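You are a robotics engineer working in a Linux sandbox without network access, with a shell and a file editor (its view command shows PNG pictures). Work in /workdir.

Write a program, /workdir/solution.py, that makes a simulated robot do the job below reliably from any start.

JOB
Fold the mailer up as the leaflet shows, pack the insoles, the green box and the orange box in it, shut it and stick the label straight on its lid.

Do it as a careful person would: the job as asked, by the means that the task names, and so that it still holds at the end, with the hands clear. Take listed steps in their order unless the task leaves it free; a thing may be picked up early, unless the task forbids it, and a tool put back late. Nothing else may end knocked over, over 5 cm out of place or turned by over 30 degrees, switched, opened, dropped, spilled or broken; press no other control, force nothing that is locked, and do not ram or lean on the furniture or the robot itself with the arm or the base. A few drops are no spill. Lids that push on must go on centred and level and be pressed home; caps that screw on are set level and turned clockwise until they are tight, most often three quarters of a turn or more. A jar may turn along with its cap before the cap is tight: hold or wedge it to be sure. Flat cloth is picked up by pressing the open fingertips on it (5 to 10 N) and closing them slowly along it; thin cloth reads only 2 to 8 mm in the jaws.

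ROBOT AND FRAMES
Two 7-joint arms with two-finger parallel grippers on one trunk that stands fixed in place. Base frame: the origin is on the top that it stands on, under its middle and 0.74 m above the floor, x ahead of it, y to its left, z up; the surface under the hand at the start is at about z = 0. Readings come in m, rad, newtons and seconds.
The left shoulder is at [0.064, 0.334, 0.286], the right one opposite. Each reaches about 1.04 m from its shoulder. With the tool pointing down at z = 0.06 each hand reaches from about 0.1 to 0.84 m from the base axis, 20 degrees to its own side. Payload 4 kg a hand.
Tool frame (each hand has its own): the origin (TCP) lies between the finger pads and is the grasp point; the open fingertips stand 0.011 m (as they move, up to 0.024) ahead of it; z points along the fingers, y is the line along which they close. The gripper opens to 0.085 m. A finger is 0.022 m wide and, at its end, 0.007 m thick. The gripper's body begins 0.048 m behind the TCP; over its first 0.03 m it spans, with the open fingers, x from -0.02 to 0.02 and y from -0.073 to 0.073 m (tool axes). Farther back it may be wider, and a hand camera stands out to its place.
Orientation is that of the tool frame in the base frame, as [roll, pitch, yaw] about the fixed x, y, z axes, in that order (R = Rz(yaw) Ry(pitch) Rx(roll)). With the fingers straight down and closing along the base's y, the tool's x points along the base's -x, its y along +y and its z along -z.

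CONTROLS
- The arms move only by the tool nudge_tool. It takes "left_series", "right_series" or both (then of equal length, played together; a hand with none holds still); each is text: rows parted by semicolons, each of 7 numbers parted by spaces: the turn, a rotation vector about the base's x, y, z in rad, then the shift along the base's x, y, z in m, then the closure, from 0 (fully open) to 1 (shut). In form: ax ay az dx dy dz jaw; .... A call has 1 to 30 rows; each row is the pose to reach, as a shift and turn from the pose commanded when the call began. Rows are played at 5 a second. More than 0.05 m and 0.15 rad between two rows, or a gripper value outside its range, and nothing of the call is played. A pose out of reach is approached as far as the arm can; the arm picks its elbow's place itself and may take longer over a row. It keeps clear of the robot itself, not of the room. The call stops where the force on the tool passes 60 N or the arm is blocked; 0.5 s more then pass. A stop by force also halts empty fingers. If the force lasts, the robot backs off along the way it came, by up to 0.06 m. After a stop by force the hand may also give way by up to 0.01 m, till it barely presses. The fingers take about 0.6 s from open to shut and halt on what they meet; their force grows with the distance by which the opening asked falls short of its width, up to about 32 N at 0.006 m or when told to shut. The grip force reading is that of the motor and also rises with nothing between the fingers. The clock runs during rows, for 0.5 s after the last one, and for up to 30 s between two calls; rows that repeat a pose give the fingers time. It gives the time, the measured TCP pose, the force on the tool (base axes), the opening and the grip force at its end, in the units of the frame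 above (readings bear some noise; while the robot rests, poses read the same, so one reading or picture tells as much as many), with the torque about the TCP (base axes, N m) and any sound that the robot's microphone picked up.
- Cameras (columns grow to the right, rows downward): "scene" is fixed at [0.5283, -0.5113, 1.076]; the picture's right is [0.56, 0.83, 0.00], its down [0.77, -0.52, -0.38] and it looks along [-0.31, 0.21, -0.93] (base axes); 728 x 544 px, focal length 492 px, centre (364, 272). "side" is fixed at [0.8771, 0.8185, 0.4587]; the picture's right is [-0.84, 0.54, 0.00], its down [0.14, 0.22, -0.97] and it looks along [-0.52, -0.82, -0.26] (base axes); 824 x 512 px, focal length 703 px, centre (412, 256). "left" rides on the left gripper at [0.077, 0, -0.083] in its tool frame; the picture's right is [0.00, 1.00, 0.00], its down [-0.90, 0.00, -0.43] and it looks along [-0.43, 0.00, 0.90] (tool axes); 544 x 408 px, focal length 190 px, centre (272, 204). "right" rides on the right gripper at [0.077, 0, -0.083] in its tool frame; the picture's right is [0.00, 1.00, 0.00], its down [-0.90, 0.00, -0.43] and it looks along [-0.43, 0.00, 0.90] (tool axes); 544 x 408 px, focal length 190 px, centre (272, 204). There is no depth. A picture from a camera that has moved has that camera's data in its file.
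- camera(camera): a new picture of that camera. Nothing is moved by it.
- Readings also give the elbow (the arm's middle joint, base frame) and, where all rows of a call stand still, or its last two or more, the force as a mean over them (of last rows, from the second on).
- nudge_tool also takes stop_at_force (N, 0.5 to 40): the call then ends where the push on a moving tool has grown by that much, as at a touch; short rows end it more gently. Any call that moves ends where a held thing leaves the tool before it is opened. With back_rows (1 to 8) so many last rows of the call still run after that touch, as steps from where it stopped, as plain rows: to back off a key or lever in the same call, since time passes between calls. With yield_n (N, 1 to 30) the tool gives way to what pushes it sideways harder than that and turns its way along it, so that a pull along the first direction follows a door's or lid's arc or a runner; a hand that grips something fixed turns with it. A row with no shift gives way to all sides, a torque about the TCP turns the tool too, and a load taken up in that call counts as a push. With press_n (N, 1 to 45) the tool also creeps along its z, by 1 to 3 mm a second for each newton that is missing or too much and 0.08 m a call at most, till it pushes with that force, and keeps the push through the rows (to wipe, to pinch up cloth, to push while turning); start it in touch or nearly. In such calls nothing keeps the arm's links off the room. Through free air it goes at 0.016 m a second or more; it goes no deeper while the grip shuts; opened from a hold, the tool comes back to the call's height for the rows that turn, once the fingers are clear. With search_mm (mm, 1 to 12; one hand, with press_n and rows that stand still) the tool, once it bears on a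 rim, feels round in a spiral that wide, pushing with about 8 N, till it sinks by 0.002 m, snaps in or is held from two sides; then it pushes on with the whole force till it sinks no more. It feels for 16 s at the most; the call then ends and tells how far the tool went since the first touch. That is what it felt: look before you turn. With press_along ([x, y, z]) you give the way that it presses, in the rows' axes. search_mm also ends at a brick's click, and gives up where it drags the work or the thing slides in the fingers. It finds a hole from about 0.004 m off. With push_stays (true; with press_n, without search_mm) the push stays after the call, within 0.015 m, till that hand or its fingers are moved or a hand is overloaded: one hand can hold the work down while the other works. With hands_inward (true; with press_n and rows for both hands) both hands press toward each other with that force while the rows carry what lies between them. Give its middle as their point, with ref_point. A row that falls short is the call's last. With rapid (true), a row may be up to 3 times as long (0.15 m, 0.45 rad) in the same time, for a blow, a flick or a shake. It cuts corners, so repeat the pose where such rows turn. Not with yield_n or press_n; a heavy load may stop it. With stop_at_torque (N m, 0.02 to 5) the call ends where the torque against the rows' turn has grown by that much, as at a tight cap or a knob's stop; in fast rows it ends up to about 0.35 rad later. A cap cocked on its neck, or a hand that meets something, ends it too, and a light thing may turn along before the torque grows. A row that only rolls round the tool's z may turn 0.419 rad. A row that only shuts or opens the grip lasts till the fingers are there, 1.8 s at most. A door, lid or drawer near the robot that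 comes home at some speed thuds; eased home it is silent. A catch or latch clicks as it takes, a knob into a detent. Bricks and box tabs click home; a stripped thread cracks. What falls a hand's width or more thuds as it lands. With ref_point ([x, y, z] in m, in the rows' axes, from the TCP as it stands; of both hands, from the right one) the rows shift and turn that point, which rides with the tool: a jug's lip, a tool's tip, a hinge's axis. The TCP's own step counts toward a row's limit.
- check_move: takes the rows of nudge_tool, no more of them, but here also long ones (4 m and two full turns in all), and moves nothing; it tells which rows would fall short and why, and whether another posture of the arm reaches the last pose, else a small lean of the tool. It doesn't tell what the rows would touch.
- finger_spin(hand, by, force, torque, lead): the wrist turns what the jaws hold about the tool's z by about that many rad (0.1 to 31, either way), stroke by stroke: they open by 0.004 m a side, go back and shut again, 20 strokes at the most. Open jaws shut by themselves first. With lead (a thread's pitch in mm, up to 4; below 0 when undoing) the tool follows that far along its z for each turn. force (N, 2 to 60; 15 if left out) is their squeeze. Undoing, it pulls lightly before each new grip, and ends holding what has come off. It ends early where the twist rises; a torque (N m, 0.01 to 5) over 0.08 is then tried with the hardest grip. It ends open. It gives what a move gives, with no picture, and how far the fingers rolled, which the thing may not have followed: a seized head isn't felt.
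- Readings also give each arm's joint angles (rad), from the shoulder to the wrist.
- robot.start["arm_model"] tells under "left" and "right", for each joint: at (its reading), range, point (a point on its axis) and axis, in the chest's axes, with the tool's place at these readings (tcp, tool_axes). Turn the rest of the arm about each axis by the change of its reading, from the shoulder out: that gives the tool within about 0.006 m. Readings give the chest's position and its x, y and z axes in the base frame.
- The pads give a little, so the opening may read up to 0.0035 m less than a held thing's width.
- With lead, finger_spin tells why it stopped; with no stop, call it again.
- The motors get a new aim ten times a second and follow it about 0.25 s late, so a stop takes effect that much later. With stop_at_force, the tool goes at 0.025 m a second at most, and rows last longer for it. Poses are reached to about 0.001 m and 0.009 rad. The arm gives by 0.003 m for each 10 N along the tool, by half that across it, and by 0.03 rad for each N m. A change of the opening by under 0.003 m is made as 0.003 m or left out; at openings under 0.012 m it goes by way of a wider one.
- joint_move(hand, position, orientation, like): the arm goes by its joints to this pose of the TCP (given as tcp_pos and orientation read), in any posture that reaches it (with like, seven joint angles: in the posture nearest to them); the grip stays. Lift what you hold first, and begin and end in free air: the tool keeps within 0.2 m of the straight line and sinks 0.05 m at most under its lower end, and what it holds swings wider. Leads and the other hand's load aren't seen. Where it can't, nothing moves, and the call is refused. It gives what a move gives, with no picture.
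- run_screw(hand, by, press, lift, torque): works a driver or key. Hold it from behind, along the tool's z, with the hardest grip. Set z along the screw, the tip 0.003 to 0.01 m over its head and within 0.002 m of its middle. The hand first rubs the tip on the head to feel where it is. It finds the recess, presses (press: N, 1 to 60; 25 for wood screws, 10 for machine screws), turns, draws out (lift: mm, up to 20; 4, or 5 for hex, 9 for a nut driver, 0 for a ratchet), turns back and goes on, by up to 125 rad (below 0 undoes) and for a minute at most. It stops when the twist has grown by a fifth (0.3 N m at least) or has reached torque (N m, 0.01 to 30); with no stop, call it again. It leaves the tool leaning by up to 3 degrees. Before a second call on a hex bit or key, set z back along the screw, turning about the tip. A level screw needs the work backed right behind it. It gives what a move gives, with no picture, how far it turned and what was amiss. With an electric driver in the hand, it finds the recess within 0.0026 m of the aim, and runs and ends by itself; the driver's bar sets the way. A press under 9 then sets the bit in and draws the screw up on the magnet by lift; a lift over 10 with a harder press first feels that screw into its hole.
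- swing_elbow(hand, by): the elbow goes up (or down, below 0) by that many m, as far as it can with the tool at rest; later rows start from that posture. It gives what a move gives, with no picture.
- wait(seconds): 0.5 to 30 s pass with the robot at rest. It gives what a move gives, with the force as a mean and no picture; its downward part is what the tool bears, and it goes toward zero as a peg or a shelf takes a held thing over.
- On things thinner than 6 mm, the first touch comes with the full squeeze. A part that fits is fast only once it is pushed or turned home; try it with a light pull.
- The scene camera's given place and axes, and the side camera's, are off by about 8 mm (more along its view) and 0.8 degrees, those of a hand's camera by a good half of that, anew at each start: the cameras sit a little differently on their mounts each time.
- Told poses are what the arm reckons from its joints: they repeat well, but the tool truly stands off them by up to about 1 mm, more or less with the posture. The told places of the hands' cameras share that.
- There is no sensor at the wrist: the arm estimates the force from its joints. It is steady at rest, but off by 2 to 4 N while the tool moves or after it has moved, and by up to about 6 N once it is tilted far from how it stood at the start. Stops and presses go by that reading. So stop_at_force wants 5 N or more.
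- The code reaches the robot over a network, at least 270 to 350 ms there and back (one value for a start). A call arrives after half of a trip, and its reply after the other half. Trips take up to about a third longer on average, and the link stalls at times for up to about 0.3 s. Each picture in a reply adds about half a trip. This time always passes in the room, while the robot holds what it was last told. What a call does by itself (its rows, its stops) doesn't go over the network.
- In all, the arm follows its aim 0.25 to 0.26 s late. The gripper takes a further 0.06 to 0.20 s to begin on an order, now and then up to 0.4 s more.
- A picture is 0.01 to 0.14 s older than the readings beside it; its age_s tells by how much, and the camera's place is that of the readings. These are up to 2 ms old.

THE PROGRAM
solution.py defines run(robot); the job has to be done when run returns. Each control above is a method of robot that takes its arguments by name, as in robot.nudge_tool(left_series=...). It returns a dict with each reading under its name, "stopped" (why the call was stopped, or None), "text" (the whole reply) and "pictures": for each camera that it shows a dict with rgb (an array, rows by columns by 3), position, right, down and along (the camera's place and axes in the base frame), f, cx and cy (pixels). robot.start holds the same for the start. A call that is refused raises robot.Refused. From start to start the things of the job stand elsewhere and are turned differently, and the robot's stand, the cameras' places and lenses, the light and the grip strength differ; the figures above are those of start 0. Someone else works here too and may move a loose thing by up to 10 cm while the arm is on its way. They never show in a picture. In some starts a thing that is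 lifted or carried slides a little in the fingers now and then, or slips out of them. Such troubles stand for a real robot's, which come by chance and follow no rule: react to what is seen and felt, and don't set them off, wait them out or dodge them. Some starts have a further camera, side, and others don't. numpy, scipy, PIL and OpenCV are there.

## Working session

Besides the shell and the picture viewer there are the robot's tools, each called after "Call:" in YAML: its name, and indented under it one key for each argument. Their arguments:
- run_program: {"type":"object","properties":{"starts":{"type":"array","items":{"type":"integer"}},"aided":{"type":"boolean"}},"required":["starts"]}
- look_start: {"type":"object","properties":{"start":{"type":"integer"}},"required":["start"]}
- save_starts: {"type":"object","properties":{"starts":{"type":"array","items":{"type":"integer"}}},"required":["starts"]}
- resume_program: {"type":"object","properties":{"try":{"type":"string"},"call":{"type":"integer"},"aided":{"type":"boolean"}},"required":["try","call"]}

Start 0 reads:
t: 0.0
left_tcp_pos: [0.3764, -0.0009, 0.2486]
left_orientation: [3.141, 0.0, -3.141]
left_force: [0.0, 0.0, 0.0]
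left_ft_torque: [0.0, 0.0, 0.0]
left_width: 0.0853
left_finger_force: 0.0
left_joint angles: [0.826, 0.401, 0.028, 1.543, -0.01, 1.197, 2.347]
left_elbow: [0.1761, 0.2131, 0.6728]
right_tcp_pos: [0.0701, -0.8052, 0.2598]
right_orientation: [-3.141, 0.0, -3.142]
right_force: [0.0, 0.0, 0.0]
right_ft_torque: [0.0, 0.0, 0.0]
right_width: 0.0853
right_finger_force: 0.1
right_joint angles: [-1.482, 0.433, 0.106, 1.457, -0.047, 1.253, -1.548]
right_elbow: [0.0699, -0.5069, 0.668]
chest position: [0.0002, 0.0001, 0.2859]
chest axes: [[1.0, 0.0, 0.0], [0.0, 1.0, 0.0], [0.0, 0.0, 1.0]]
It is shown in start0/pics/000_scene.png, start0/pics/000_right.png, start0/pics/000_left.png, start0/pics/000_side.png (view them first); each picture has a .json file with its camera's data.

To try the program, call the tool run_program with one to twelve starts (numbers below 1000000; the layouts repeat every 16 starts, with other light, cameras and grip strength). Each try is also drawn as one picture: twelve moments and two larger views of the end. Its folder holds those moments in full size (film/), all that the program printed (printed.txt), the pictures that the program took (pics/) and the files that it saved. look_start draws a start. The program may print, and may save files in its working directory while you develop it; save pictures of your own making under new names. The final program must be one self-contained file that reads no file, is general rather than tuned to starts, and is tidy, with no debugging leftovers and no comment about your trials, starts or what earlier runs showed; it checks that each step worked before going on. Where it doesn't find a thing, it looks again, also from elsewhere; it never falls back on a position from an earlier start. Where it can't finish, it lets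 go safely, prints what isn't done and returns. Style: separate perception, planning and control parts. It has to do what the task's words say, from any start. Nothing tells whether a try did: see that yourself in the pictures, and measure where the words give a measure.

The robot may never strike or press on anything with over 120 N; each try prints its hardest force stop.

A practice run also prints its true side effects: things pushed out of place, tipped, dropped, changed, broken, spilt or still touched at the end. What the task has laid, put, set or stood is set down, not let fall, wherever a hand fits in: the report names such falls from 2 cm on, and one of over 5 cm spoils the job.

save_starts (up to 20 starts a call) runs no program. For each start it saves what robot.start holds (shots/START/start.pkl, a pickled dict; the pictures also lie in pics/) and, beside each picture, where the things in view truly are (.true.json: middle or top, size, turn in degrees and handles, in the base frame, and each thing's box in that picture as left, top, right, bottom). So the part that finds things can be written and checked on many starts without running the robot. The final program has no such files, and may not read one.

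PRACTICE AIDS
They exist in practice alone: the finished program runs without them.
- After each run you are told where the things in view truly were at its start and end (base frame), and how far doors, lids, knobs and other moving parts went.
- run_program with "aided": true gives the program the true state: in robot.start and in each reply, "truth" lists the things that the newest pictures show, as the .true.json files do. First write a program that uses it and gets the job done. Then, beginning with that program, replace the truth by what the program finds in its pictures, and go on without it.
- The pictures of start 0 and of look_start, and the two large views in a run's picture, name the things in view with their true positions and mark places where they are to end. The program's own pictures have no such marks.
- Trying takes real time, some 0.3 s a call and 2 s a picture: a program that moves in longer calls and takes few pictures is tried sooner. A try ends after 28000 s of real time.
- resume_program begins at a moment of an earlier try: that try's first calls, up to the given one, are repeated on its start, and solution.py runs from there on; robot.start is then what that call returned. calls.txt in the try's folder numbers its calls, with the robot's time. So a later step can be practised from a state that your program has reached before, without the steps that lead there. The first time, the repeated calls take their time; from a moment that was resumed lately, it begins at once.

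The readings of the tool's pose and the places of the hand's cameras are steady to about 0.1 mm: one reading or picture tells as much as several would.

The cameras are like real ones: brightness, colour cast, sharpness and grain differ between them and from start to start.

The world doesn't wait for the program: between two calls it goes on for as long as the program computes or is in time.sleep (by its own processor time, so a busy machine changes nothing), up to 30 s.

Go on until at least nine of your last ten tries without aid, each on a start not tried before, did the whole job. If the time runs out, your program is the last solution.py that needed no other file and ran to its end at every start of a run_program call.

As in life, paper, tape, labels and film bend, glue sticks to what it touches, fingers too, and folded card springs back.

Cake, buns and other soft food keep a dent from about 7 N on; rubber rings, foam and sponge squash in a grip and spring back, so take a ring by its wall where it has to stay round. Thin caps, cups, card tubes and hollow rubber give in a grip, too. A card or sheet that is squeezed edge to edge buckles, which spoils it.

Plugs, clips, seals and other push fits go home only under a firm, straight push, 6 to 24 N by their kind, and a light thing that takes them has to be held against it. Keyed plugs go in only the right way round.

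```bash
cd /workdir; ls -laR . | head -60; cat start0/pics/*.json; nproc; free -g; python3 -V
```

```text
.:
total 16
drwxr-xr-x  4 agent agent 4096 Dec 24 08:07 .
drwxr-xr-x 22 root  root  4096 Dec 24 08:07 ..
drwxr-xr-x  2 agent agent 4096 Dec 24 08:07 pics
drwxr-xr-x  3 agent agent 4096 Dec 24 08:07 start0

./pics:
total 8
drwxr-xr-x 2 agent agent 4096 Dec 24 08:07 .
drwxr-xr-x 4 agent agent 4096 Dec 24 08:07 ..

./start0:
total 12
drwxr-xr-x 3 agent agent 4096 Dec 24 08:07 .
drwxr-xr-x 4 agent agent 4096 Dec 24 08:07 ..
drwxr-xr-x 2 agent agent 4096 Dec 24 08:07 pics

./start0/pics:
total 1680
drwxr-xr-x 2 agent agent   4096 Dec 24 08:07 .
drwxr-xr-x 3 agent agent   4096 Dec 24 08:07 ..
-rw-r--r-- 1 agent agent    191 Jan  1  1970 000_left.json
-rw-r--r-- 1 agent agent 325256 Jan  1  1970 000_left.png
-rw-r--r-- 1 agent agent    196 Jan  1  1970 000_right.json
-rw-r--r-- 1 agent agent 259214 Jan  1  1970 000_right.png
-rw-r--r-- 1 agent agent    194 Jan  1  1970 000_scene.json
-rw-r--r-- 1 agent agent 567445 Jan  1  1970 000_scene.png
-rw-r--r-- 1 agent agent    198 Jan  1  1970 000_side.json
-rw-r--r-- 1 agent agent 535979 Jan  1  1970 000_side.png
{"position": [0.3006, -0.0007, 0.3322], "right": [0.0005, 1.0, 0.0014], "down": [0.903, -0.001, 0.4297], "along": [0.4297, 0.001, -0.903], "f": 189.6, "cx": 272.0, "cy": 204.0, "age_s": 0.07}{"position": [-0.0069, -0.8054, 0.342], "right": [0.0005, 1.0, 0.0017], "down": [0.9035, -0.0012, 0.4285], "along": [0.4285, 0.0014, -0.9035], "f": 189.6, "cx": 272.0, "cy": 204.0, "age_s": 0.093}{"position": [0.5283, -0.5113, 1.076], "right": [0.5621, 0.827, 0.0], "down": [0.7651, -0.52, -0.3798], "along": [-0.3141, 0.2135, -0.9251], "f": 491.8, "cx": 364.0, "cy": 272.0, "age_s": 0.096}{"position": [0.8771, 0.8185, 0.4587], "right":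 [-0.8439, 0.5364, 0.0], "down": [0.1375, 0.2163, -0.9666], "along": [-0.5185, -0.8158, -0.2563], "f": 703.4, "cx": 412.0, "cy": 256.0, "age_s": 0.094}2
               total        used        free      shared  buff/cache   available
Mem:               3           0           3           0           0           3
Swap:              0           0           0
Python 3.13.15
```

View /workdir/start0/pics/000_scene.png

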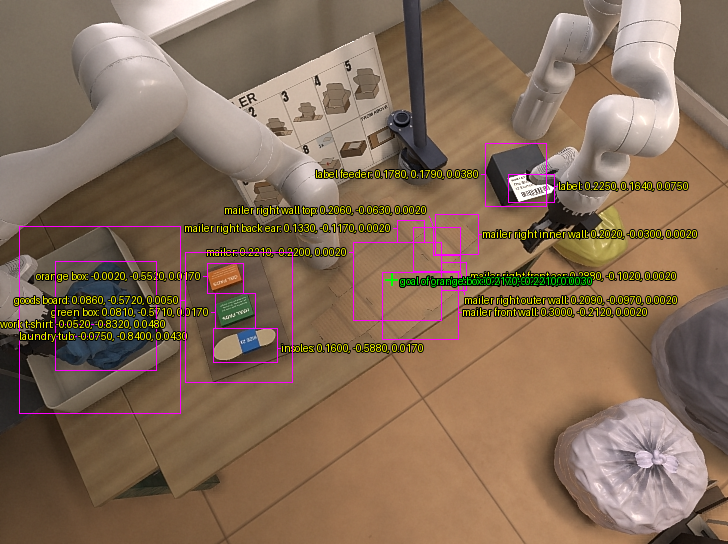

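View /workdir/start0/pics/000_right.png

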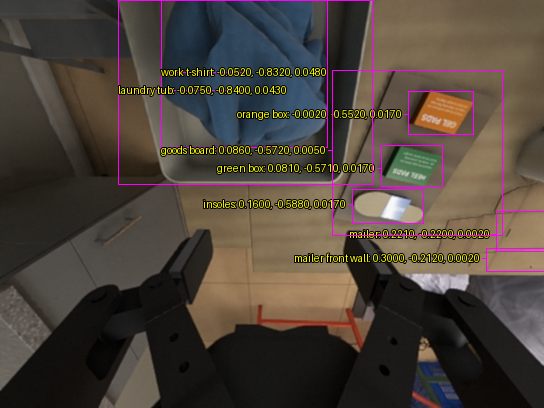

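View /workdir/start0/pics/000_left.png

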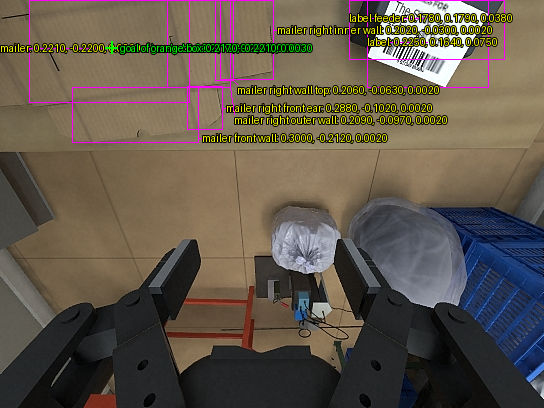

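View /workdir/start0/pics/000_side.png

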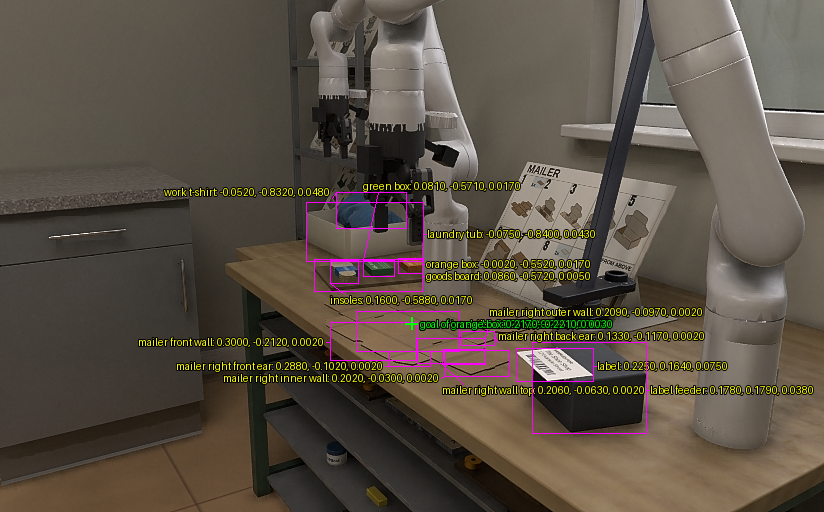

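Call:
save_starts:
  starts: [0,1,2,3,4,5,6,7,8,9,10,11,12,13,14,15]

```text
shots/0: start.pkl, pics/000_scene.true.json, pics/000_right.true.json, pics/000_left.true.json, pics/000_side.true.json
shots/1: start.pkl, pics/000_scene.true.json, pics/000_right.true.json, pics/000_left.true.json, pics/000_side.true.json
shots/2: start.pkl, pics/000_scene.true.json, pics/000_right.true.json, pics/000_left.true.json, pics/000_side.true.json
shots/3: start.pkl, pics/000_scene.true.json, pics/000_right.true.json, pics/000_left.true.json, pics/000_side.true.json
shots/4: start.pkl, pics/000_scene.true.json, pics/000_right.true.json, pics/000_left.true.json, pics/000_side.true.json
shots/5: start.pkl, pics/000_scene.true.json, pics/000_right.true.json, pics/000_left.true.json, pics/000_side.true.json
shots/6: start.pkl, pics/000_scene.true.json, pics/000_right.true.json, pics/000_left.true.json, pics/000_side.true.json
shots/7: start.pkl, pics/000_scene.true.json, pics/000_right.true.json, pics/000_left.true.json, pics/000_side.true.json
shots/8: start.pkl, pics/000_scene.true.json, pics/000_right.true.json, pics/000_left.true.json, pics/000_side.true.json
shots/9: start.pkl, pics/000_scene.true.json, pics/000_right.true.json, pics/000_left.true.json, pics/000_side.true.json
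shots/10: start.pkl, pics/000_scene.true.json, pics/000_right.true.json, pics/000_left.true.json, pics/000_side.true.json
shots/11: start.pkl, pics/000_scene.true.json, pics/000_right.true.json, pics/000_left.true.json, pics/000_side.true.json
shots/12: start.pkl, pics/000_scene.true.json, pics/000_right.true.json, pics/000_left.true.json, pics/000_side.true.json
shots/13: start.pkl, pics/000_scene.true.json, pics/000_right.true.json, pics/000_left.true.json, pics/000_side.true.json
shots/14: start.pkl, pics/000_scene.true.json, pics/000_right.true.json, pics/000_left.true.json, pics/000_side.true.json
shots/15: start.pkl, pics/000_scene.true.json, pics/000_right.true.json, pics/000_left.true.json, pics/000_side.true.json
```

```bash
cd /workdir; ls -R shots/0; cat shots/0/pics/000_scene.true.json; python3 -c "
import pickle
d=pickle.load(open('shots/0/start.pkl','rb'))
for k,v in d.items():
    if k!='pictures': print(k,':',v)
    else:
        for c,p in v.items(): print(c,{a:(b if a!='rgb' else b.shape) for a,b in p.items()})
"; pip list 2>/dev/null
```

```text
shots/0:
pics
start.pkl

shots/0/pics:
000_left.json
000_left.png
000_left.true.json
000_right.json
000_right.png
000_right.true.json
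000_scene.json
000_scene.png
000_scene.true.json
000_side.json
000_side.png
000_side.true.json
{"time_s": 0.0, "things": [{"name": "mailer", "centre": [0.221, -0.22, 0.002], "size": [0.186, 0.098, 0.003], "yaw": 96.0, "tilt": 0, "foot_top_z": [0.0, 0.003], "box": [353, 242, 441, 320]}, {"name": "insoles", "centre": [0.16, -0.588, 0.017], "size": [0.139, 0.05, 0.016], "yaw": -103.0, "tilt": 0, "foot_top_z": [0.009, 0.025], "box": [213, 328, 277, 362]}, {"name": "mailer inside", "top": [0.217, -0.221, 0.003], "size": [0.142, 0.071], "yaw": 96.0}, {"name": "green box", "centre": [0.081, -0.571, 0.017], "size": [0.075, 0.054, 0.016], "yaw": -103.0, "tilt": 0, "foot_top_z": [0.009, 0.025], "box": [215, 293, 255, 328]}, {"name": "orange box", "centre": [-0.002, -0.552, 0.017], "size": [0.07, 0.046, 0.016], "yaw": -103.0, "tilt": 0, "foot_top_z": [0.009, 0.025], "box": [207, 263, 243, 293]}, {"name": "label", "centre": [0.225, 0.164, 0.075], "size": [0.1, 0.066, 0.0], "yaw": 73.0, "tilt": 0, "foot_top_z": [0.075, 0.076], "box": [508, 174, 554, 202]}, {"name": "work t-shirt", "centre": [-0.052, -0.832, 0.048], "corners": [[0.019, -0.742, 0.007], [-0.2, -0.767, 0.011], [-0.153, -0.917, 0.006], [0.023, -0.895, 0.065]], "top_z": 0.148, "own_corners": [[-0.061, -0.738, 0.008], [-0.033, -0.842, 0.006], [-0.181, -0.751, 0.016], [0.007, -0.763, 0.005]], "lies_open": 0.12, "neck": [-0.085, -0.942, 0.008], "box": [55, 261, 156, 370]}, {"name": "mailer right front ear", "centre": [0.288, -0.102, 0.002], "handles": [[0.283, -0.087, 0.002]], "moves": "turns", "axis": [1.0, 0.1, 0.0], "pivot": [0.292, -0.123, 0.002], "now": -0.0, "shut_open": [90.0, 0.0], "box": [441, 262, 466, 290]}, {"name": "laundry tub", "centre": [-0.075, -0.84, 0.043], "size": [0.33, 0.26, 0.085], "yaw": -180.0, "tilt":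 0, "foot_top_z": [0.0, 0.085], "box": [19, 226, 180, 413]}, {"name": "mailer right inner wall", "centre": [0.202, -0.03, 0.002], "handles": [[0.2, -0.008, 0.002]], "moves": "turns", "axis": [1.0, 0.1, 0.0], "pivot": [0.205, -0.06, 0.002], "now": -0.0, "shut_open": [90.0, 0.0], "box": [435, 214, 478, 254]}, {"name": "mailer right wall top", "centre": [0.206, -0.063, 0.002], "moves": "turns", "axis": [1.0, 0.1, 0.0], "pivot": [0.206, -0.067, 0.002], "now": -0.0, "shut_open": [90.0, 0.0], "box": [433, 227, 460, 255]}, {"name": "mailer right outer wall", "centre": [0.209, -0.097, 0.002], "moves": "turns", "axis": [1.0, 0.1, 0.0], "pivot": [0.212, -0.127, 0.002], "now": -0.0, "shut_open": [90.0, 0.0], "box": [413, 227, 460, 271]}, {"name": "mailer front wall", "centre": [0.3, -0.212, 0.002], "moves": "turns", "axis": [0.1, -1.0, 0.0], "pivot": [0.27, -0.215, 0.002], "now": 0.0, "shut_open": [90.0, 0.0], "box": [382, 272, 458, 339]}, {"name": "label feeder", "centre": [0.178, 0.179, 0.038], "size": [0.12, 0.118, 0.075], "yaw": 73.0, "tilt": 0, "foot_top_z": [0.0, 0.075], "box": [485, 143, 546, 206]}, {"name": "goods board", "centre": [0.086, -0.572, 0.005], "size": [0.18, 0.26, 0.009], "yaw": -103.0, "tilt": 0, "foot_top_z": [0.0, 0.009], "box": [185, 252, 292, 382]}, {"name": "mailer right back ear", "centre": [0.133, -0.117, 0.002], "handles": [[0.135, -0.101, 0.002]], "moves": "turns", "axis": [1.0, 0.1, 0.0], "pivot": [0.132, -0.139, 0.002], "now": 0.0, "shut_open": [90.0, 0.0], "box": [397, 220, 424, 242]}]}stopped : None
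text : t: 0.0
left_tcp_pos: [0.3764, -0.0009, 0.2486]
left_orientation: [3.141, 0.0, -3.141]
left_force: [0.0, 0.0, 0.0]
left_ft_torque: [0.0, 0.0, 0.0]
left_width: 0.0853
left_finger_force: 0.0
left_joint angles: [0.826, 0.401, 0.028, 1.543, -0.01, 1.197, 2.347]
left_elbow: [0.1761, 0.2131, 0.6728]
right_tcp_pos: [0.0701, -0.8052, 0.2598]
right_orientation: [-3.141, 0.0, -3.142]
right_force: [0.0, 0.0, 0.0]
right_ft_torque: [0.0, 0.0, 0.0]
right_width: 0.0853
right_finger_force: 0.1
right_joint angles: [-1.482, 0.433, 0.106, 1.457, -0.047, 1.253, -1.548]
right_elbow: [0.0699, -0.5069, 0.668]
chest position: [0.0002, 0.0001, 0.2859]
chest axes: [[1.0, 0.0, 0.0], [0.0, 1.0, 0.0], [0.0, 0.0, 1.0]]
t : 0.0
left_tcp_pos : [0.3764, -0.0009, 0.2486]
left_orientation : [3.141, 0.0, -3.141]
left_force : [0.0, 0.0, 0.0]
left_ft_torque : [0.0, 0.0, 0.0]
left_width : 0.0853
left_finger_force : 0.0
left_joint angles : [0.826, 0.401, 0.028, 1.543, -0.01, 1.197, 2.347]
left_elbow : [0.1761, 0.2131, 0.6728]
right_tcp_pos : [0.0701, -0.8052, 0.2598]
right_orientation : [-3.141, 0.0, -3.142]
right_force : [0.0, 0.0, 0.0]
right_ft_torque : [0.0, 0.0, 0.0]
right_width : 0.0853
right_finger_force : 0.1
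right_joint angles : [-1.482, 0.433, 0.106, 1.457, -0.047, 1.253, -1.548]
right_elbow : [0.0699, -0.5069, 0.668]
chest position : [0.0002, 0.0001, 0.2859]
chest axes : [[1.0, 0.0, 0.0], [0.0, 1.0, 0.0], [0.0, 0.0, 1.0]]
scene {'position': array([ 0.5283, -0.5113,  1.076 ]), 'right': array([0.5621, 0.827 , 0.    ]), 'down': array([ 0.7651, -0.52  , -0.3798]), 'along': array([-0.3141,  0.2135, -0.9251]), 'f': 491.8, 'cx': 364.0, 'cy': 272.0, 'age_s': 0.096, 'rgb': (544, 728, 3)}
right {'position': array([-0.0069, -0.8054,  0.342 ]), 'right': array([5.0e-04, 1.0e+00, 1.7e-03]), 'down': array([ 0.9035, -0.0012,  0.4285]), 'along': array([ 0.4285,  0.0014, -0.9035]), 'f': 189.6, 'cx': 272.0, 'cy': 204.0, 'age_s': 0.093, 'rgb': (408, 544, 3)}
left {'position': array([ 0.3006, -0.0007,  0.3322]), 'right': array([5.0e-04, 1.0e+00, 1.4e-03]), 'down': array([ 0.903 , -0.001 ,  0.4297]), 'along': array([ 0.4297,  0.001 , -0.903 ]), 'f': 189.6, 'cx': 272.0, 'cy': 204.0, 'age_s': 0.07, 'rgb': (408, 544, 3)}
side {'position': array([0.8771, 0.8185, 0.4587]), 'right': array([-0.8439,  0.5364,  0.    ]), 'down': array([ 0.1375,  0.2163, -0.9666]), 'along': array([-0.5185, -0.8158, -0.2563]), 'f': 703.4, 'cx': 412.0, 'cy': 256.0, 'age_s': 0.094, 'rgb': (512, 824, 3)}
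arm_model : {'left': {'at': [0.82502, 0.40212, 0.02862, 1.54252, -0.01134, 1.19677, 2.34782], 'range': [[-3.05433, 3.05433], [-2.19911, 2.19911], [-3.05433, 3.05433], [0.03491, 2.53073], [-3.05433, 3.05433], [-2.04204, 2.04204], [-3.05433, 3.05433]], 'point': [[0.06, 0.33, -0.1283], [0.0639, 0.3336, 0.0], [0.1245, 0.2775, 0.1936], [0.1758, 0.2125, 0.3871], [0.3072, 0.0697, 0.311], [0.3762, -0.0008, 0.2723], [0.3762, -0.0009, 0.1049]], 'axis': [[0.0, 0.0, -1.0], [0.7346, 0.6785, 0.0], [0.2656, -0.2875, 0.9202], [0.7164, 0.6976, 0.0112], [0.6524, -0.6642, -0.3651], [0.7136, 0.7006, 0.0006], [0.0006, 0.0003, -1.0]], 'slides': [False, False, False, False, False, False, False], 'tcp': [0.3763, -0.0009, -0.0372], 'tool_axes': [[-1.0, 0.0008, -0.0006], [0.0008, 1.0, 0.0003], [0.0006, 0.0003, -1.0]]}, 'right': {'at': [-1.48213, 0.43249, 0.10699, 1.45787, -0.0466, 1.25384, -1.54846], 'range': [[-3.05433, 3.05433], [-2.19911, 2.19911], [-3.05433, 3.05433], [0.03491, 2.53073], [-3.05433, 3.05433], [-2.04204, 2.04204], [-3.05433, 3.05433]], 'point': [[0.06, -0.33, -0.1283], [0.0546, -0.3305, 0.0], [0.0561, -0.4189, 0.191], [0.0703, -0.5068, 0.3818], [0.0721, -0.7048, 0.3165], [0.0699, -0.8054, 0.2834], [0.07, -0.8054, 0.116]], 'axis': [[0.0, 0.0, 1.0], [0.9961, 0.0886, 0.0], [-0.0371, 0.4176, -0.9079], [0.999, -0.0084, -0.0447], [0.022, 0.9499, 0.3119], [0.9997, -0.023, -0.0004], [0.0004, -0.0003, 1.0]], 'slides': [False, False, False, False, False, False, False], 'tcp': [0.07, -0.8053, -0.0261], 'tool_axes': [[-1.0, 0.0006, 0.0004], [0.0006, 1.0, 0.0003], [-0.0004, 0.0003, -1.0]]}}
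```

```bash
cd /workdir; mkdir -p v; python3 -c "
from PIL import Image
import glob
for g in range(4):
    W=Image.new('RGB',(1456,1088))
    for i in range(4):
        im=Image.open(f'shots/{g*4+i}/pics/000_scene.png'); print(im.size)
        W.paste(im,((i%2)*728,(i//2)*544))
    W.save(f'v/sc{g}.png')
"; python3 -c "
import json,glob
for s in range(16):
    T={}
    for f in glob.glob(f'shots/{s}/pics/*.true.json'):
        for t in json.load(open(f))['things']: T[t['name']]=t
    print('==',s)
    for n,t in T.items():
        if 'moves' in t or n=='mailer inside': continue
        print('  ',n,t.get('centre'),t.get('size'),t.get('yaw'))
"; python3 -c "import cv2,scipy,numpy;print(cv2.__version__,scipy.__version__,numpy.__version__)"; python3 -c "import mujoco"; python3 -c "import matplotlib"; python3 -c "import torch"; which gcc g++ cc
```

```text
(728, 544)
(728, 544)
(728, 544)
(728, 544)
(728, 544)
(728, 544)
(728, 544)
(728, 544)
(728, 544)
(728, 544)
(728, 544)
(728, 544)
(728, 544)
(728, 544)
(728, 544)
(728, 544)
== 0
   mailer [0.221, -0.22, 0.002] [0.186, 0.098, 0.003] 96.0
   insoles [0.16, -0.588, 0.017] [0.139, 0.05, 0.016] -103.0
   green box [0.081, -0.571, 0.017] [0.075, 0.054, 0.016] -103.0
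   orange box [-0.002, -0.552, 0.017] [0.07, 0.046, 0.016] -103.0
   label [0.225, 0.164, 0.075] [0.1, 0.066, 0.0] 73.0
   work t-shirt [-0.052, -0.832, 0.048] None None
   laundry tub [-0.075, -0.84, 0.043] [0.33, 0.26, 0.085] -180.0
   label feeder [0.178, 0.179, 0.038] [0.12, 0.118, 0.075] 73.0
   goods board [0.086, -0.572, 0.005] [0.18, 0.26, 0.009] -103.0
== 1
   mailer [0.157, -0.172, 0.002] [0.186, 0.098, 0.003] 106.0
   insoles [0.182, -0.628, 0.017] [0.139, 0.05, 0.016] -173.0
   green box [0.173, -0.548, 0.017] [0.075, 0.054, 0.016] -173.0
   orange box [0.163, -0.463, 0.017] [0.07, 0.046, 0.016] -173.0
   label [0.107, 0.163, 0.075] [0.1, 0.066, 0.0] 62.0
   work t-shirt [-0.102, -0.782, 0.048] None None
   goods board [0.173, -0.553, 0.005] [0.18, 0.26, 0.009] -173.0
   laundry tub [-0.125, -0.79, 0.043] [0.33, 0.26, 0.085] -180.0
== 2
   mailer [0.194, -0.166, 0.002] [0.186, 0.098, 0.003] 98.0
   insoles [0.204, -0.698, 0.017] [0.139, 0.05, 0.016] 180.0
   green box [0.205, -0.618, 0.017] [0.075, 0.054, 0.016] 180.0
   orange box [0.205, -0.533, 0.017] [0.07, 0.046, 0.016] 180.0
   label [0.15, 0.129, 0.075] [0.1, 0.066, 0.0] 86.0
   goods board [0.205, -0.623, 0.005] [0.18, 0.26, 0.009] 180.0
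   work t-shirt [-0.052, -0.832, 0.048] None None
   laundry tub [-0.075, -0.84, 0.043] [0.33, 0.26, 0.085] -180.0
== 3
   mailer [0.228, -0.204, 0.002] [0.186, 0.098, 0.003] 115.0
   insoles [0.217, -0.56, 0.017] [0.139, 0.05, 0.016] 1.0
   green box [0.218, -0.641, 0.017] [0.075, 0.054, 0.016] 1.0
   orange box [0.22, -0.726, 0.017] [0.07, 0.046, 0.016] 1.0
   label [0.202, 0.146, 0.075] [0.1, 0.066, 0.0] 61.0
   goods board [0.218, -0.636, 0.005] [0.18, 0.26, 0.009] 1.0
   work t-shirt [-0.052, -0.832, 0.048] None None
   laundry tub [-0.075, -0.84, 0.043] [0.33, 0.26, 0.085] -180.0
== 4
   mailer [0.222, -0.276, 0.002] [0.186, 0.098, 0.003] 87.0
   insoles [0.086, -0.572, 0.017] [0.139, 0.05, 0.016] 68.0
   green box [0.161, -0.602, 0.017] [0.075, 0.054, 0.016] 68.0
   orange box [0.24, -0.634, 0.017] [0.07, 0.046, 0.016] 68.0
   label [0.204, 0.139, 0.075] [0.1, 0.066, 0.0] 88.0
   work t-shirt [-0.052, -0.882, 0.048] None None
   laundry tub [-0.075, -0.89, 0.043] [0.33, 0.26, 0.085] -180.0
   goods board [0.157, -0.601, 0.005] [0.18, 0.26, 0.009] 68.0
== 5
   mailer [0.187, -0.134, 0.002] [0.186, 0.098, 0.003] 55.0
   insoles [0.249, -0.485, 0.017] [0.139, 0.05, 0.016] -14.0
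   green box [0.23, -0.563, 0.017] [0.075, 0.054, 0.016] -14.0
   orange box [0.21, -0.645, 0.017] [0.07, 0.046, 0.016] -14.0
   label [0.2, 0.146, 0.075] [0.1, 0.066, 0.0] 88.0
   goods board [0.231, -0.558, 0.005] [0.18, 0.26, 0.009] -14.0
   label feeder [0.15, 0.147, 0.038] [0.12, 0.118, 0.075] 88.0
== 6
   mailer [0.216, -0.17, 0.002] [0.186, 0.098, 0.003] 72.0
   insoles [0.242, -0.61, 0.017] [0.139, 0.05, 0.016] -180.0
   green box [0.242, -0.53, 0.017] [0.075, 0.054, 0.016] -180.0
   orange box [0.242, -0.445, 0.017] [0.07, 0.046, 0.016] -180.0
   label [0.25, 0.181, 0.075] [0.1, 0.066, 0.0] 103.0
   goods board [0.242, -0.535, 0.005] [0.18, 0.26, 0.009] -180.0
   label feeder [0.202, 0.17, 0.038] [0.12, 0.118, 0.075] 103.0
== 7
   mailer [0.197, -0.252, 0.002] [0.186, 0.098, 0.003] 80.0
   insoles [-0.003, -0.633, 0.017] [0.139, 0.05, 0.016] 96.0
   green box [0.077, -0.625, 0.017] [0.075, 0.054, 0.016] 96.0
   orange box [0.162, -0.617, 0.017] [0.07, 0.046, 0.016] 96.0
   label [0.187, 0.048, 0.075] [0.1, 0.066, 0.0] 81.0
   goods board [0.072, -0.626, 0.005] [0.18, 0.26, 0.009] 96.0
   work t-shirt [-0.052, -0.882, 0.048] None None
   laundry tub [-0.075, -0.89, 0.043] [0.33, 0.26, 0.085] -180.0
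== 8
   mailer [0.103, 0.165, 0.002] [0.186, 0.098, 0.003] -75.0
   insoles [0.259, 0.509, 0.017] [0.139, 0.05, 0.016] -102.0
   green box [0.18, 0.526, 0.017] [0.075, 0.054, 0.016] -102.0
   orange box [0.097, 0.544, 0.017] [0.07, 0.046, 0.016] -102.0
   label [0.152, -0.126, 0.075] [0.1, 0.066, 0.0] -65.0
   mailer leaflet [0.482, 0.157, 0.133] [0.42, 0.193, 0.265] -100.0
   label feeder [0.197, -0.105, 0.038] [0.12, 0.118, 0.075] -65.0
   work t-shirt [0.353, 0.832, 0.048] None None
== 9
   mailer [0.208, -0.274, 0.002] [0.186, 0.098, 0.003] 117.0
   insoles [0.094, -0.622, 0.017] [0.139, 0.05, 0.016] 92.0
   green box [0.175, -0.62, 0.017] [0.075, 0.054, 0.016] 92.0
   orange box [0.26, -0.618, 0.017] [0.07, 0.046, 0.016] 92.0
   label [0.201, 0.096, 0.075] [0.1, 0.066, 0.0] 104.0
   work t-shirt [-0.052, -0.882, 0.048] None None
   laundry tub [-0.075, -0.89, 0.043] [0.33, 0.26, 0.085] -180.0
   goods board [0.17, -0.62, 0.005] [0.18, 0.26, 0.009] 92.0
== 10
   mailer [0.211, -0.173, 0.002] [0.186, 0.098, 0.003] 65.0
   insoles [0.039, -0.554, 0.017] [0.139, 0.05, 0.016] 93.0
   green box [0.119, -0.55, 0.017] [0.075, 0.054, 0.016] 93.0
   orange box [0.204, -0.546, 0.017] [0.07, 0.046, 0.016] 93.0
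   label [0.179, 0.145, 0.075] [0.1, 0.066, 0.0] 99.0
== 11
   mailer [0.221, -0.19, 0.002] [0.186, 0.098, 0.003] 127.0
   insoles [0.053, -0.553, 0.017] [0.139, 0.05, 0.016] 78.0
   green box [0.132, -0.57, 0.017] [0.075, 0.054, 0.016] 78.0
   orange box [0.215, -0.588, 0.017] [0.07, 0.046, 0.016] 78.0
   label [0.228, 0.147, 0.075] [0.1, 0.066, 0.0] 83.0
   work t-shirt [-0.052, -0.832, 0.048] None None
   laundry tub [-0.075, -0.84, 0.043] [0.33, 0.26, 0.085] -180.0
   goods board [0.127, -0.569, 0.005] [0.18, 0.26, 0.009] 78.0
== 12
   mailer [0.223, -0.235, 0.002] [0.186, 0.098, 0.003] 81.0
   insoles [0.243, -0.715, 0.017] [0.139, 0.05, 0.016] -177.0
   green box [0.24, -0.634, 0.017] [0.075, 0.054, 0.016] -177.0
   orange box [0.236, -0.549, 0.017] [0.07, 0.046, 0.016] -177.0
   label [0.194, 0.05, 0.075] [0.1, 0.066, 0.0] 75.0
   goods board [0.24, -0.639, 0.005] [0.18, 0.26, 0.009] -177.0
   work t-shirt [-0.052, -0.882, 0.048] None None
== 13
   mailer [0.214, -0.193, 0.002] [0.186, 0.098, 0.003] 73.0
   insoles [0.198, -0.72, 0.017] [0.139, 0.05, 0.016] 178.0
   green box [0.201, -0.64, 0.017] [0.075, 0.054, 0.016] 178.0
   orange box [0.204, -0.555, 0.017] [0.07, 0.046, 0.016] 178.0
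   label [0.189, 0.149, 0.075] [0.1, 0.066, 0.0] 75.0
   work t-shirt [-0.052, -0.832, 0.048] None None
   goods board [0.201, -0.645, 0.005] [0.18, 0.26, 0.009] 178.0
   laundry tub [-0.075, -0.84, 0.043] [0.33, 0.26, 0.085] -180.0
== 14
   mailer [0.222, -0.173, 0.002] [0.186, 0.098, 0.003] 75.0
   insoles [0.076, -0.592, 0.017] [0.139, 0.05, 0.016] 94.0
   green box [0.156, -0.586, 0.017] [0.075, 0.054, 0.016] 94.0
   orange box [0.241, -0.58, 0.017] [0.07, 0.046, 0.016] 94.0
   label [0.179, 0.109, 0.075] [0.1, 0.066, 0.0] 105.0
   work t-shirt [-0.052, -0.832, 0.048] None None
   label feeder [0.131, 0.096, 0.038] [0.12, 0.118, 0.075] 105.0
   goods board [0.151, -0.587, 0.005] [0.18, 0.26, 0.009] 94.0
== 15
   mailer [0.152, -0.175, 0.002] [0.186, 0.098, 0.003] 79.0
   insoles [-0.008, -0.566, 0.017] [0.139, 0.05, 0.016] 87.0
   green box [0.072, -0.571, 0.017] [0.075, 0.054, 0.016] 87.0
   orange box [0.157, -0.576, 0.017] [0.07, 0.046, 0.016] 87.0
   label [0.108, 0.165, 0.075] [0.1, 0.066, 0.0] 115.0
   goods board [0.067, -0.571, 0.005] [0.18, 0.26, 0.009] 87.0
   work t-shirt [-0.102, -0.832, 0.048] None None
   laundry tub [-0.125, -0.84, 0.043] [0.33, 0.26, 0.085] -180.0
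4.12.0 1.16.1 2.3.5Traceback (most recent call last):
  File "<string>", line 1, in <module>
    import matplotlib
ModuleNotFoundError: No module named 'matplotlib'
Traceback (most recent call last):
  File "<string>", line 1, in <module>
    import torch
ModuleNotFoundError: No module named 'torch'
which: no gcc in (/usr/local/sbin:/usr/local/bin:/usr/sbin:/usr/bin:/sbin:/bin)
which: no g++ in (/usr/local/sbin:/usr/local/bin:/usr/sbin:/usr/bin:/sbin:/bin)
which: no cc in (/usr/local/sbin:/usr/local/bin:/usr/sbin:/usr/bin:/sbin:/bin)
```

View /workdir/v/sc0.png

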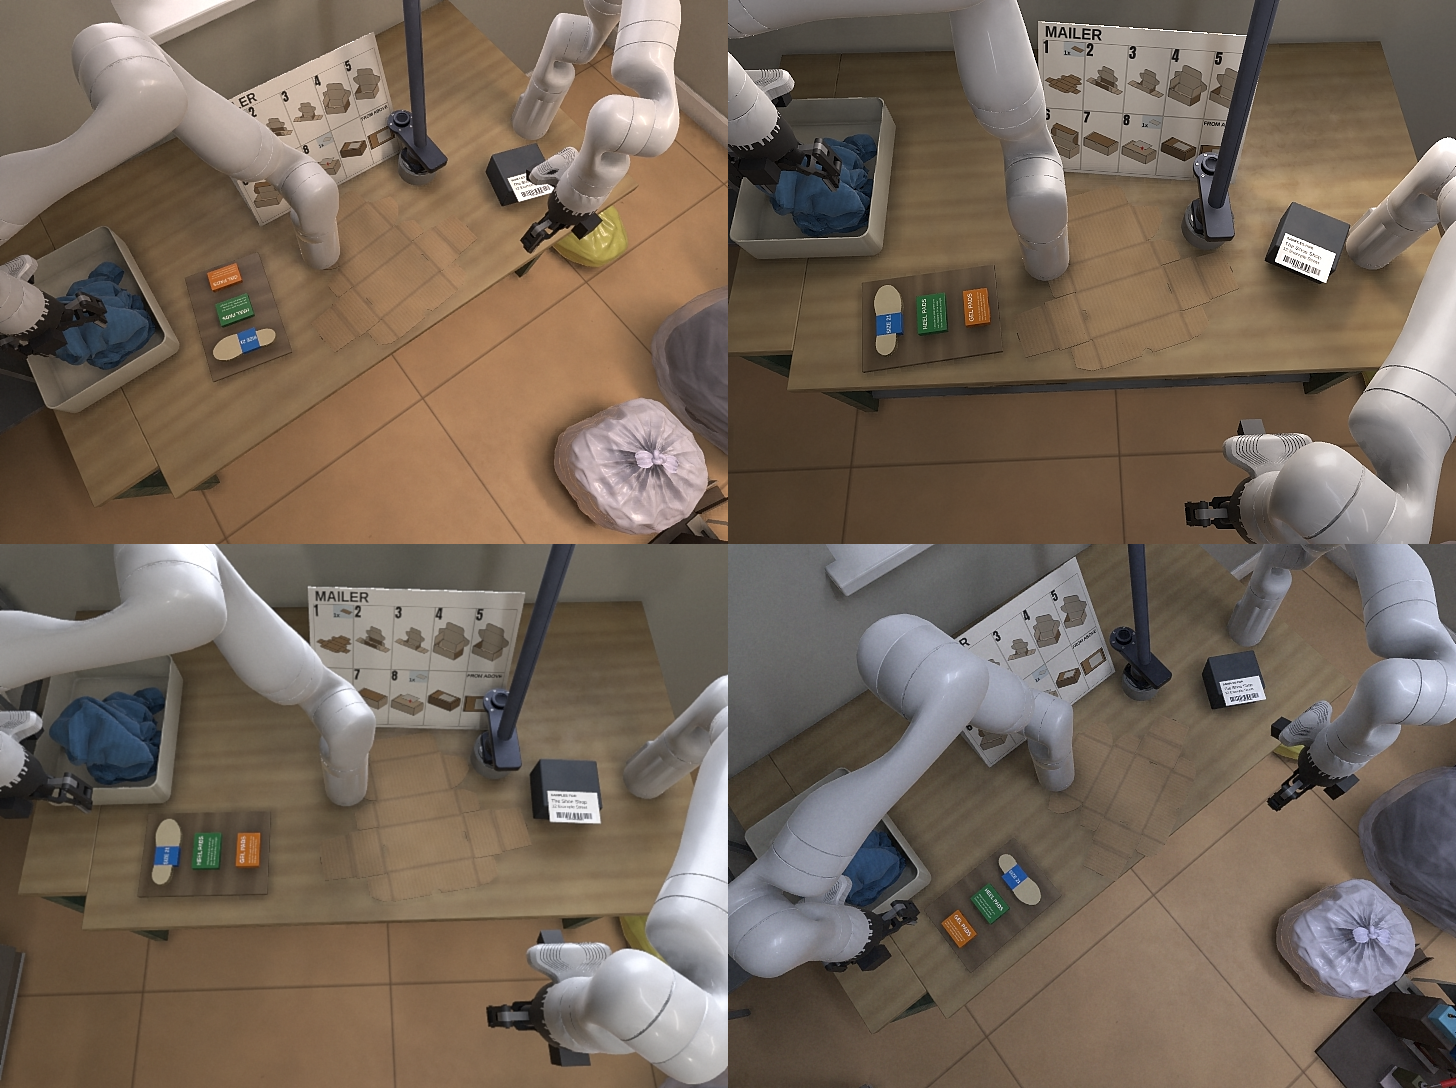

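View /workdir/v/sc1.png

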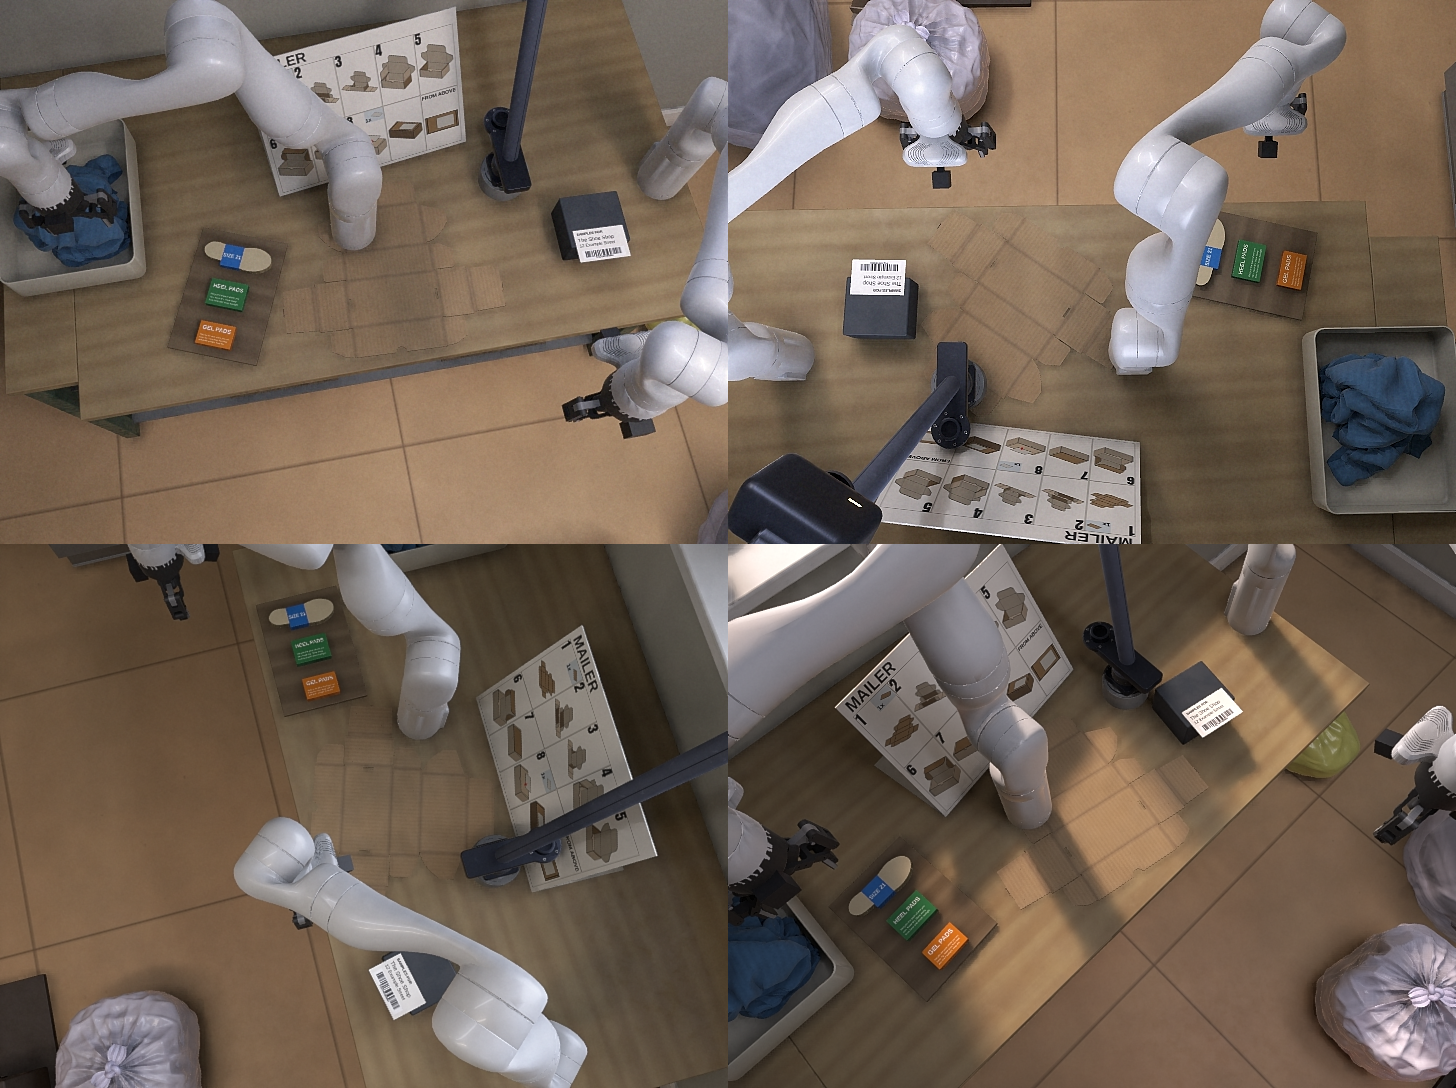

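View /workdir/v/sc2.png

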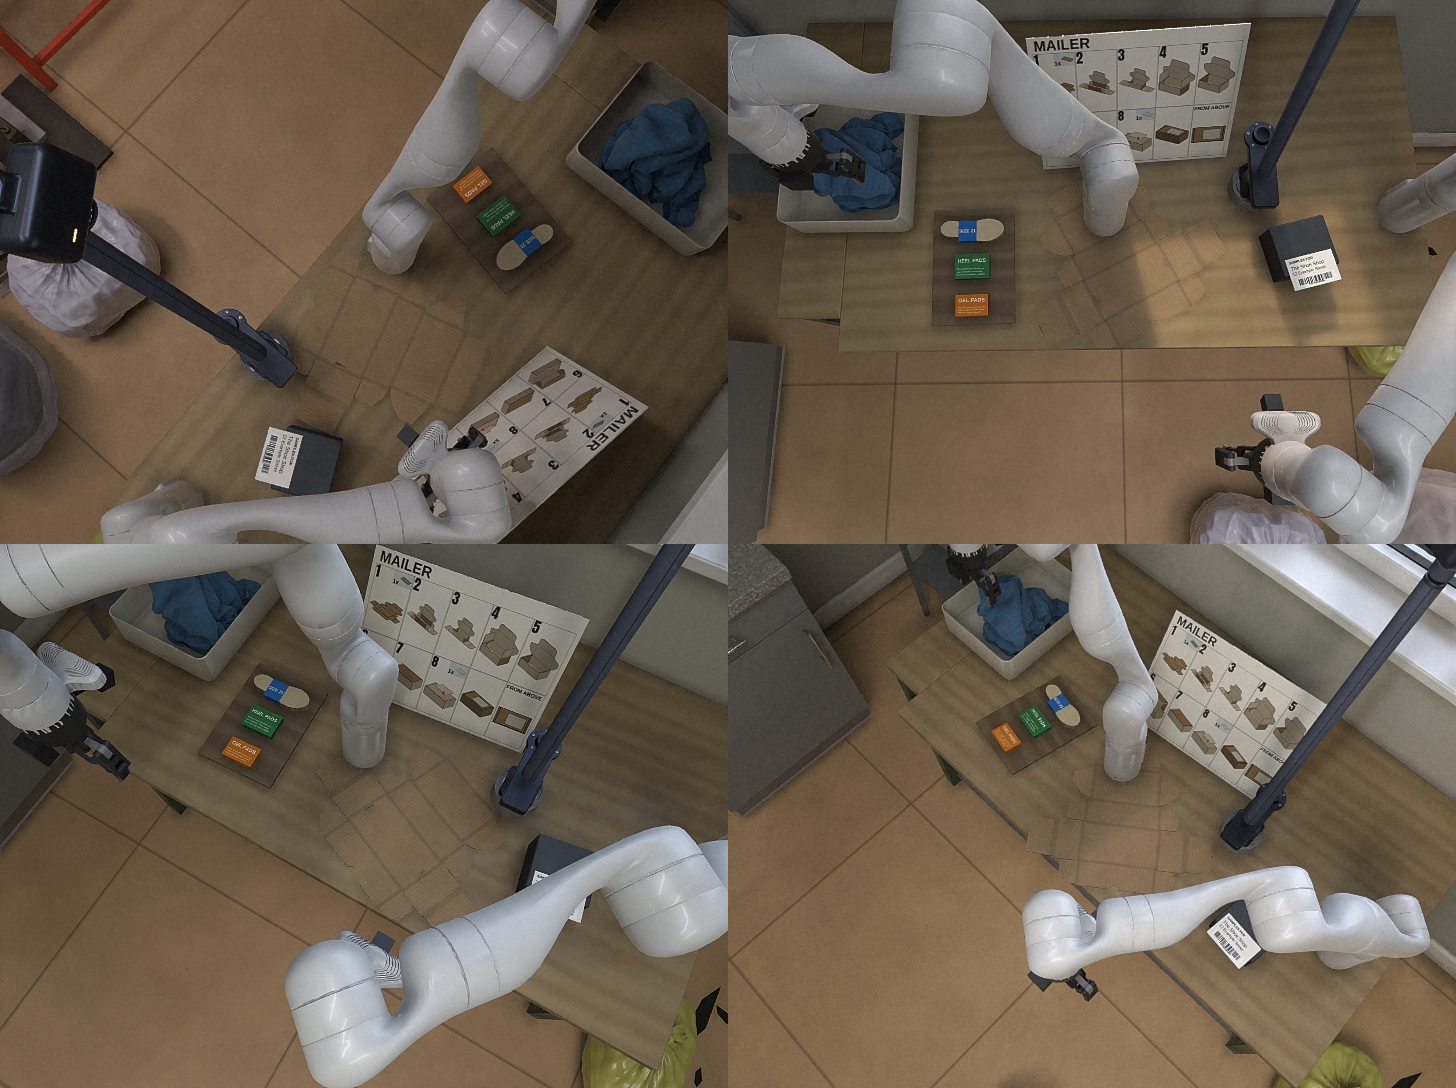

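View /workdir/v/sc3.png

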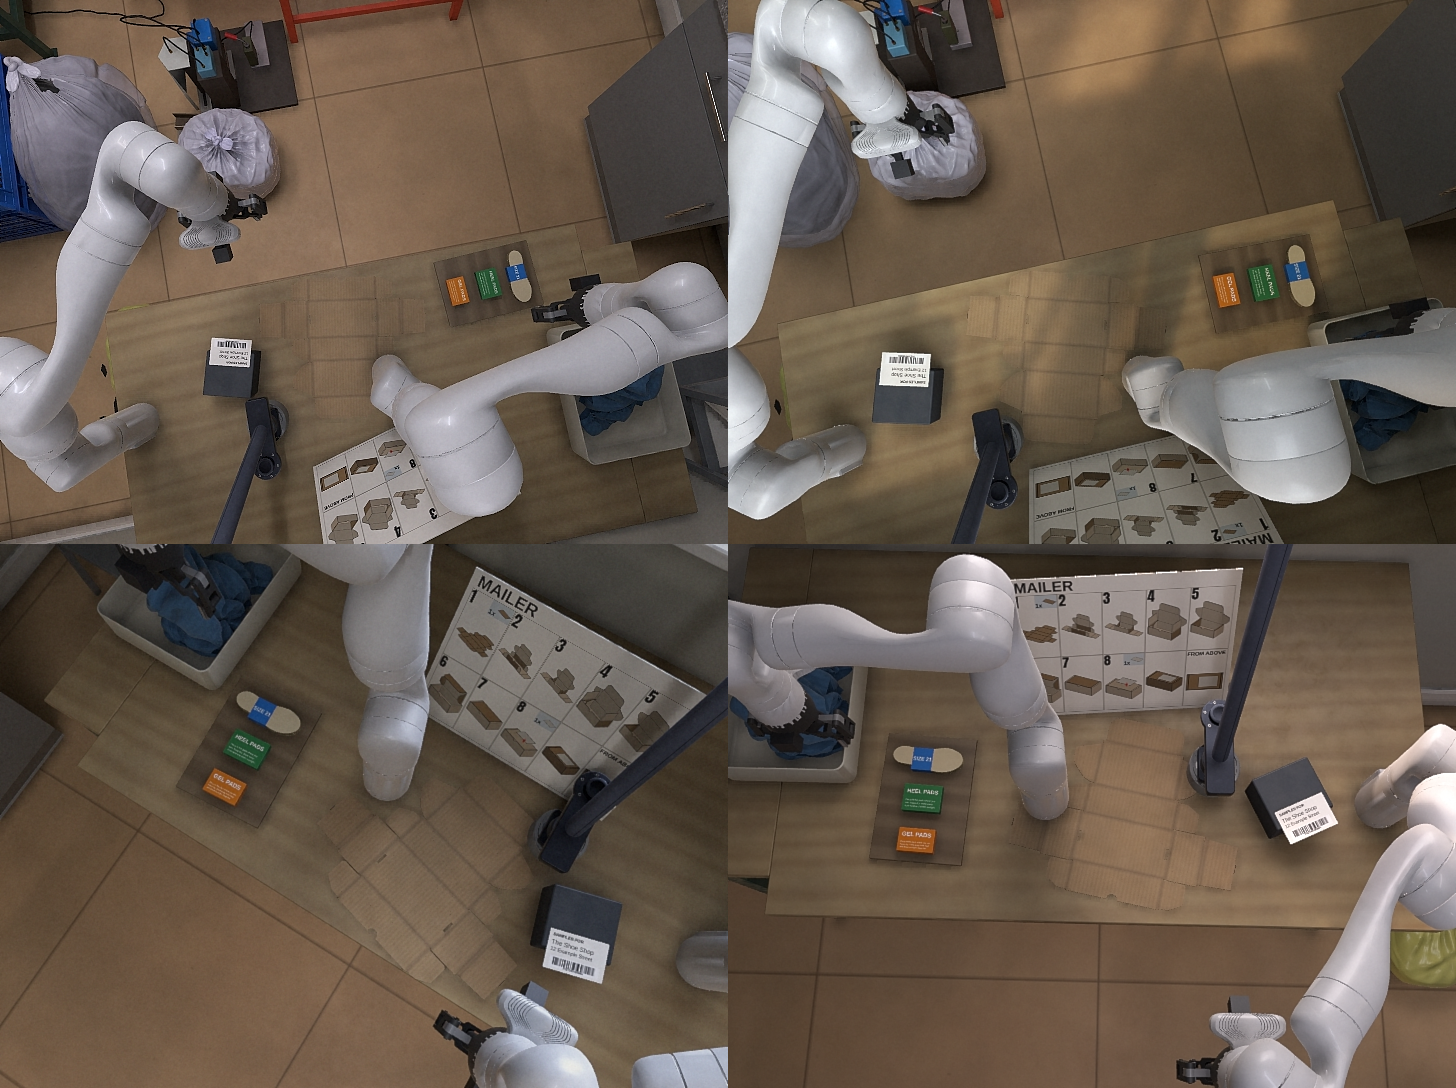

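```bash
cd /workdir; python3 -c "
from PIL import Image
im=Image.open('shots/15/pics/000_scene.png').crop((270,15,530,185)).resize((1560,1020),Image.LANCZOS); im.save('v/a.png')
W=Image.new('RGB',(1648,1024))
for i,s in enumerate([5,8,9,11]):
    W.paste(Image.open(f'shots/{s}/pics/000_side.png'),((i%2)*824,(i//2)*512))
W.save('v/b.png')
"
```

```text
(no output)
```

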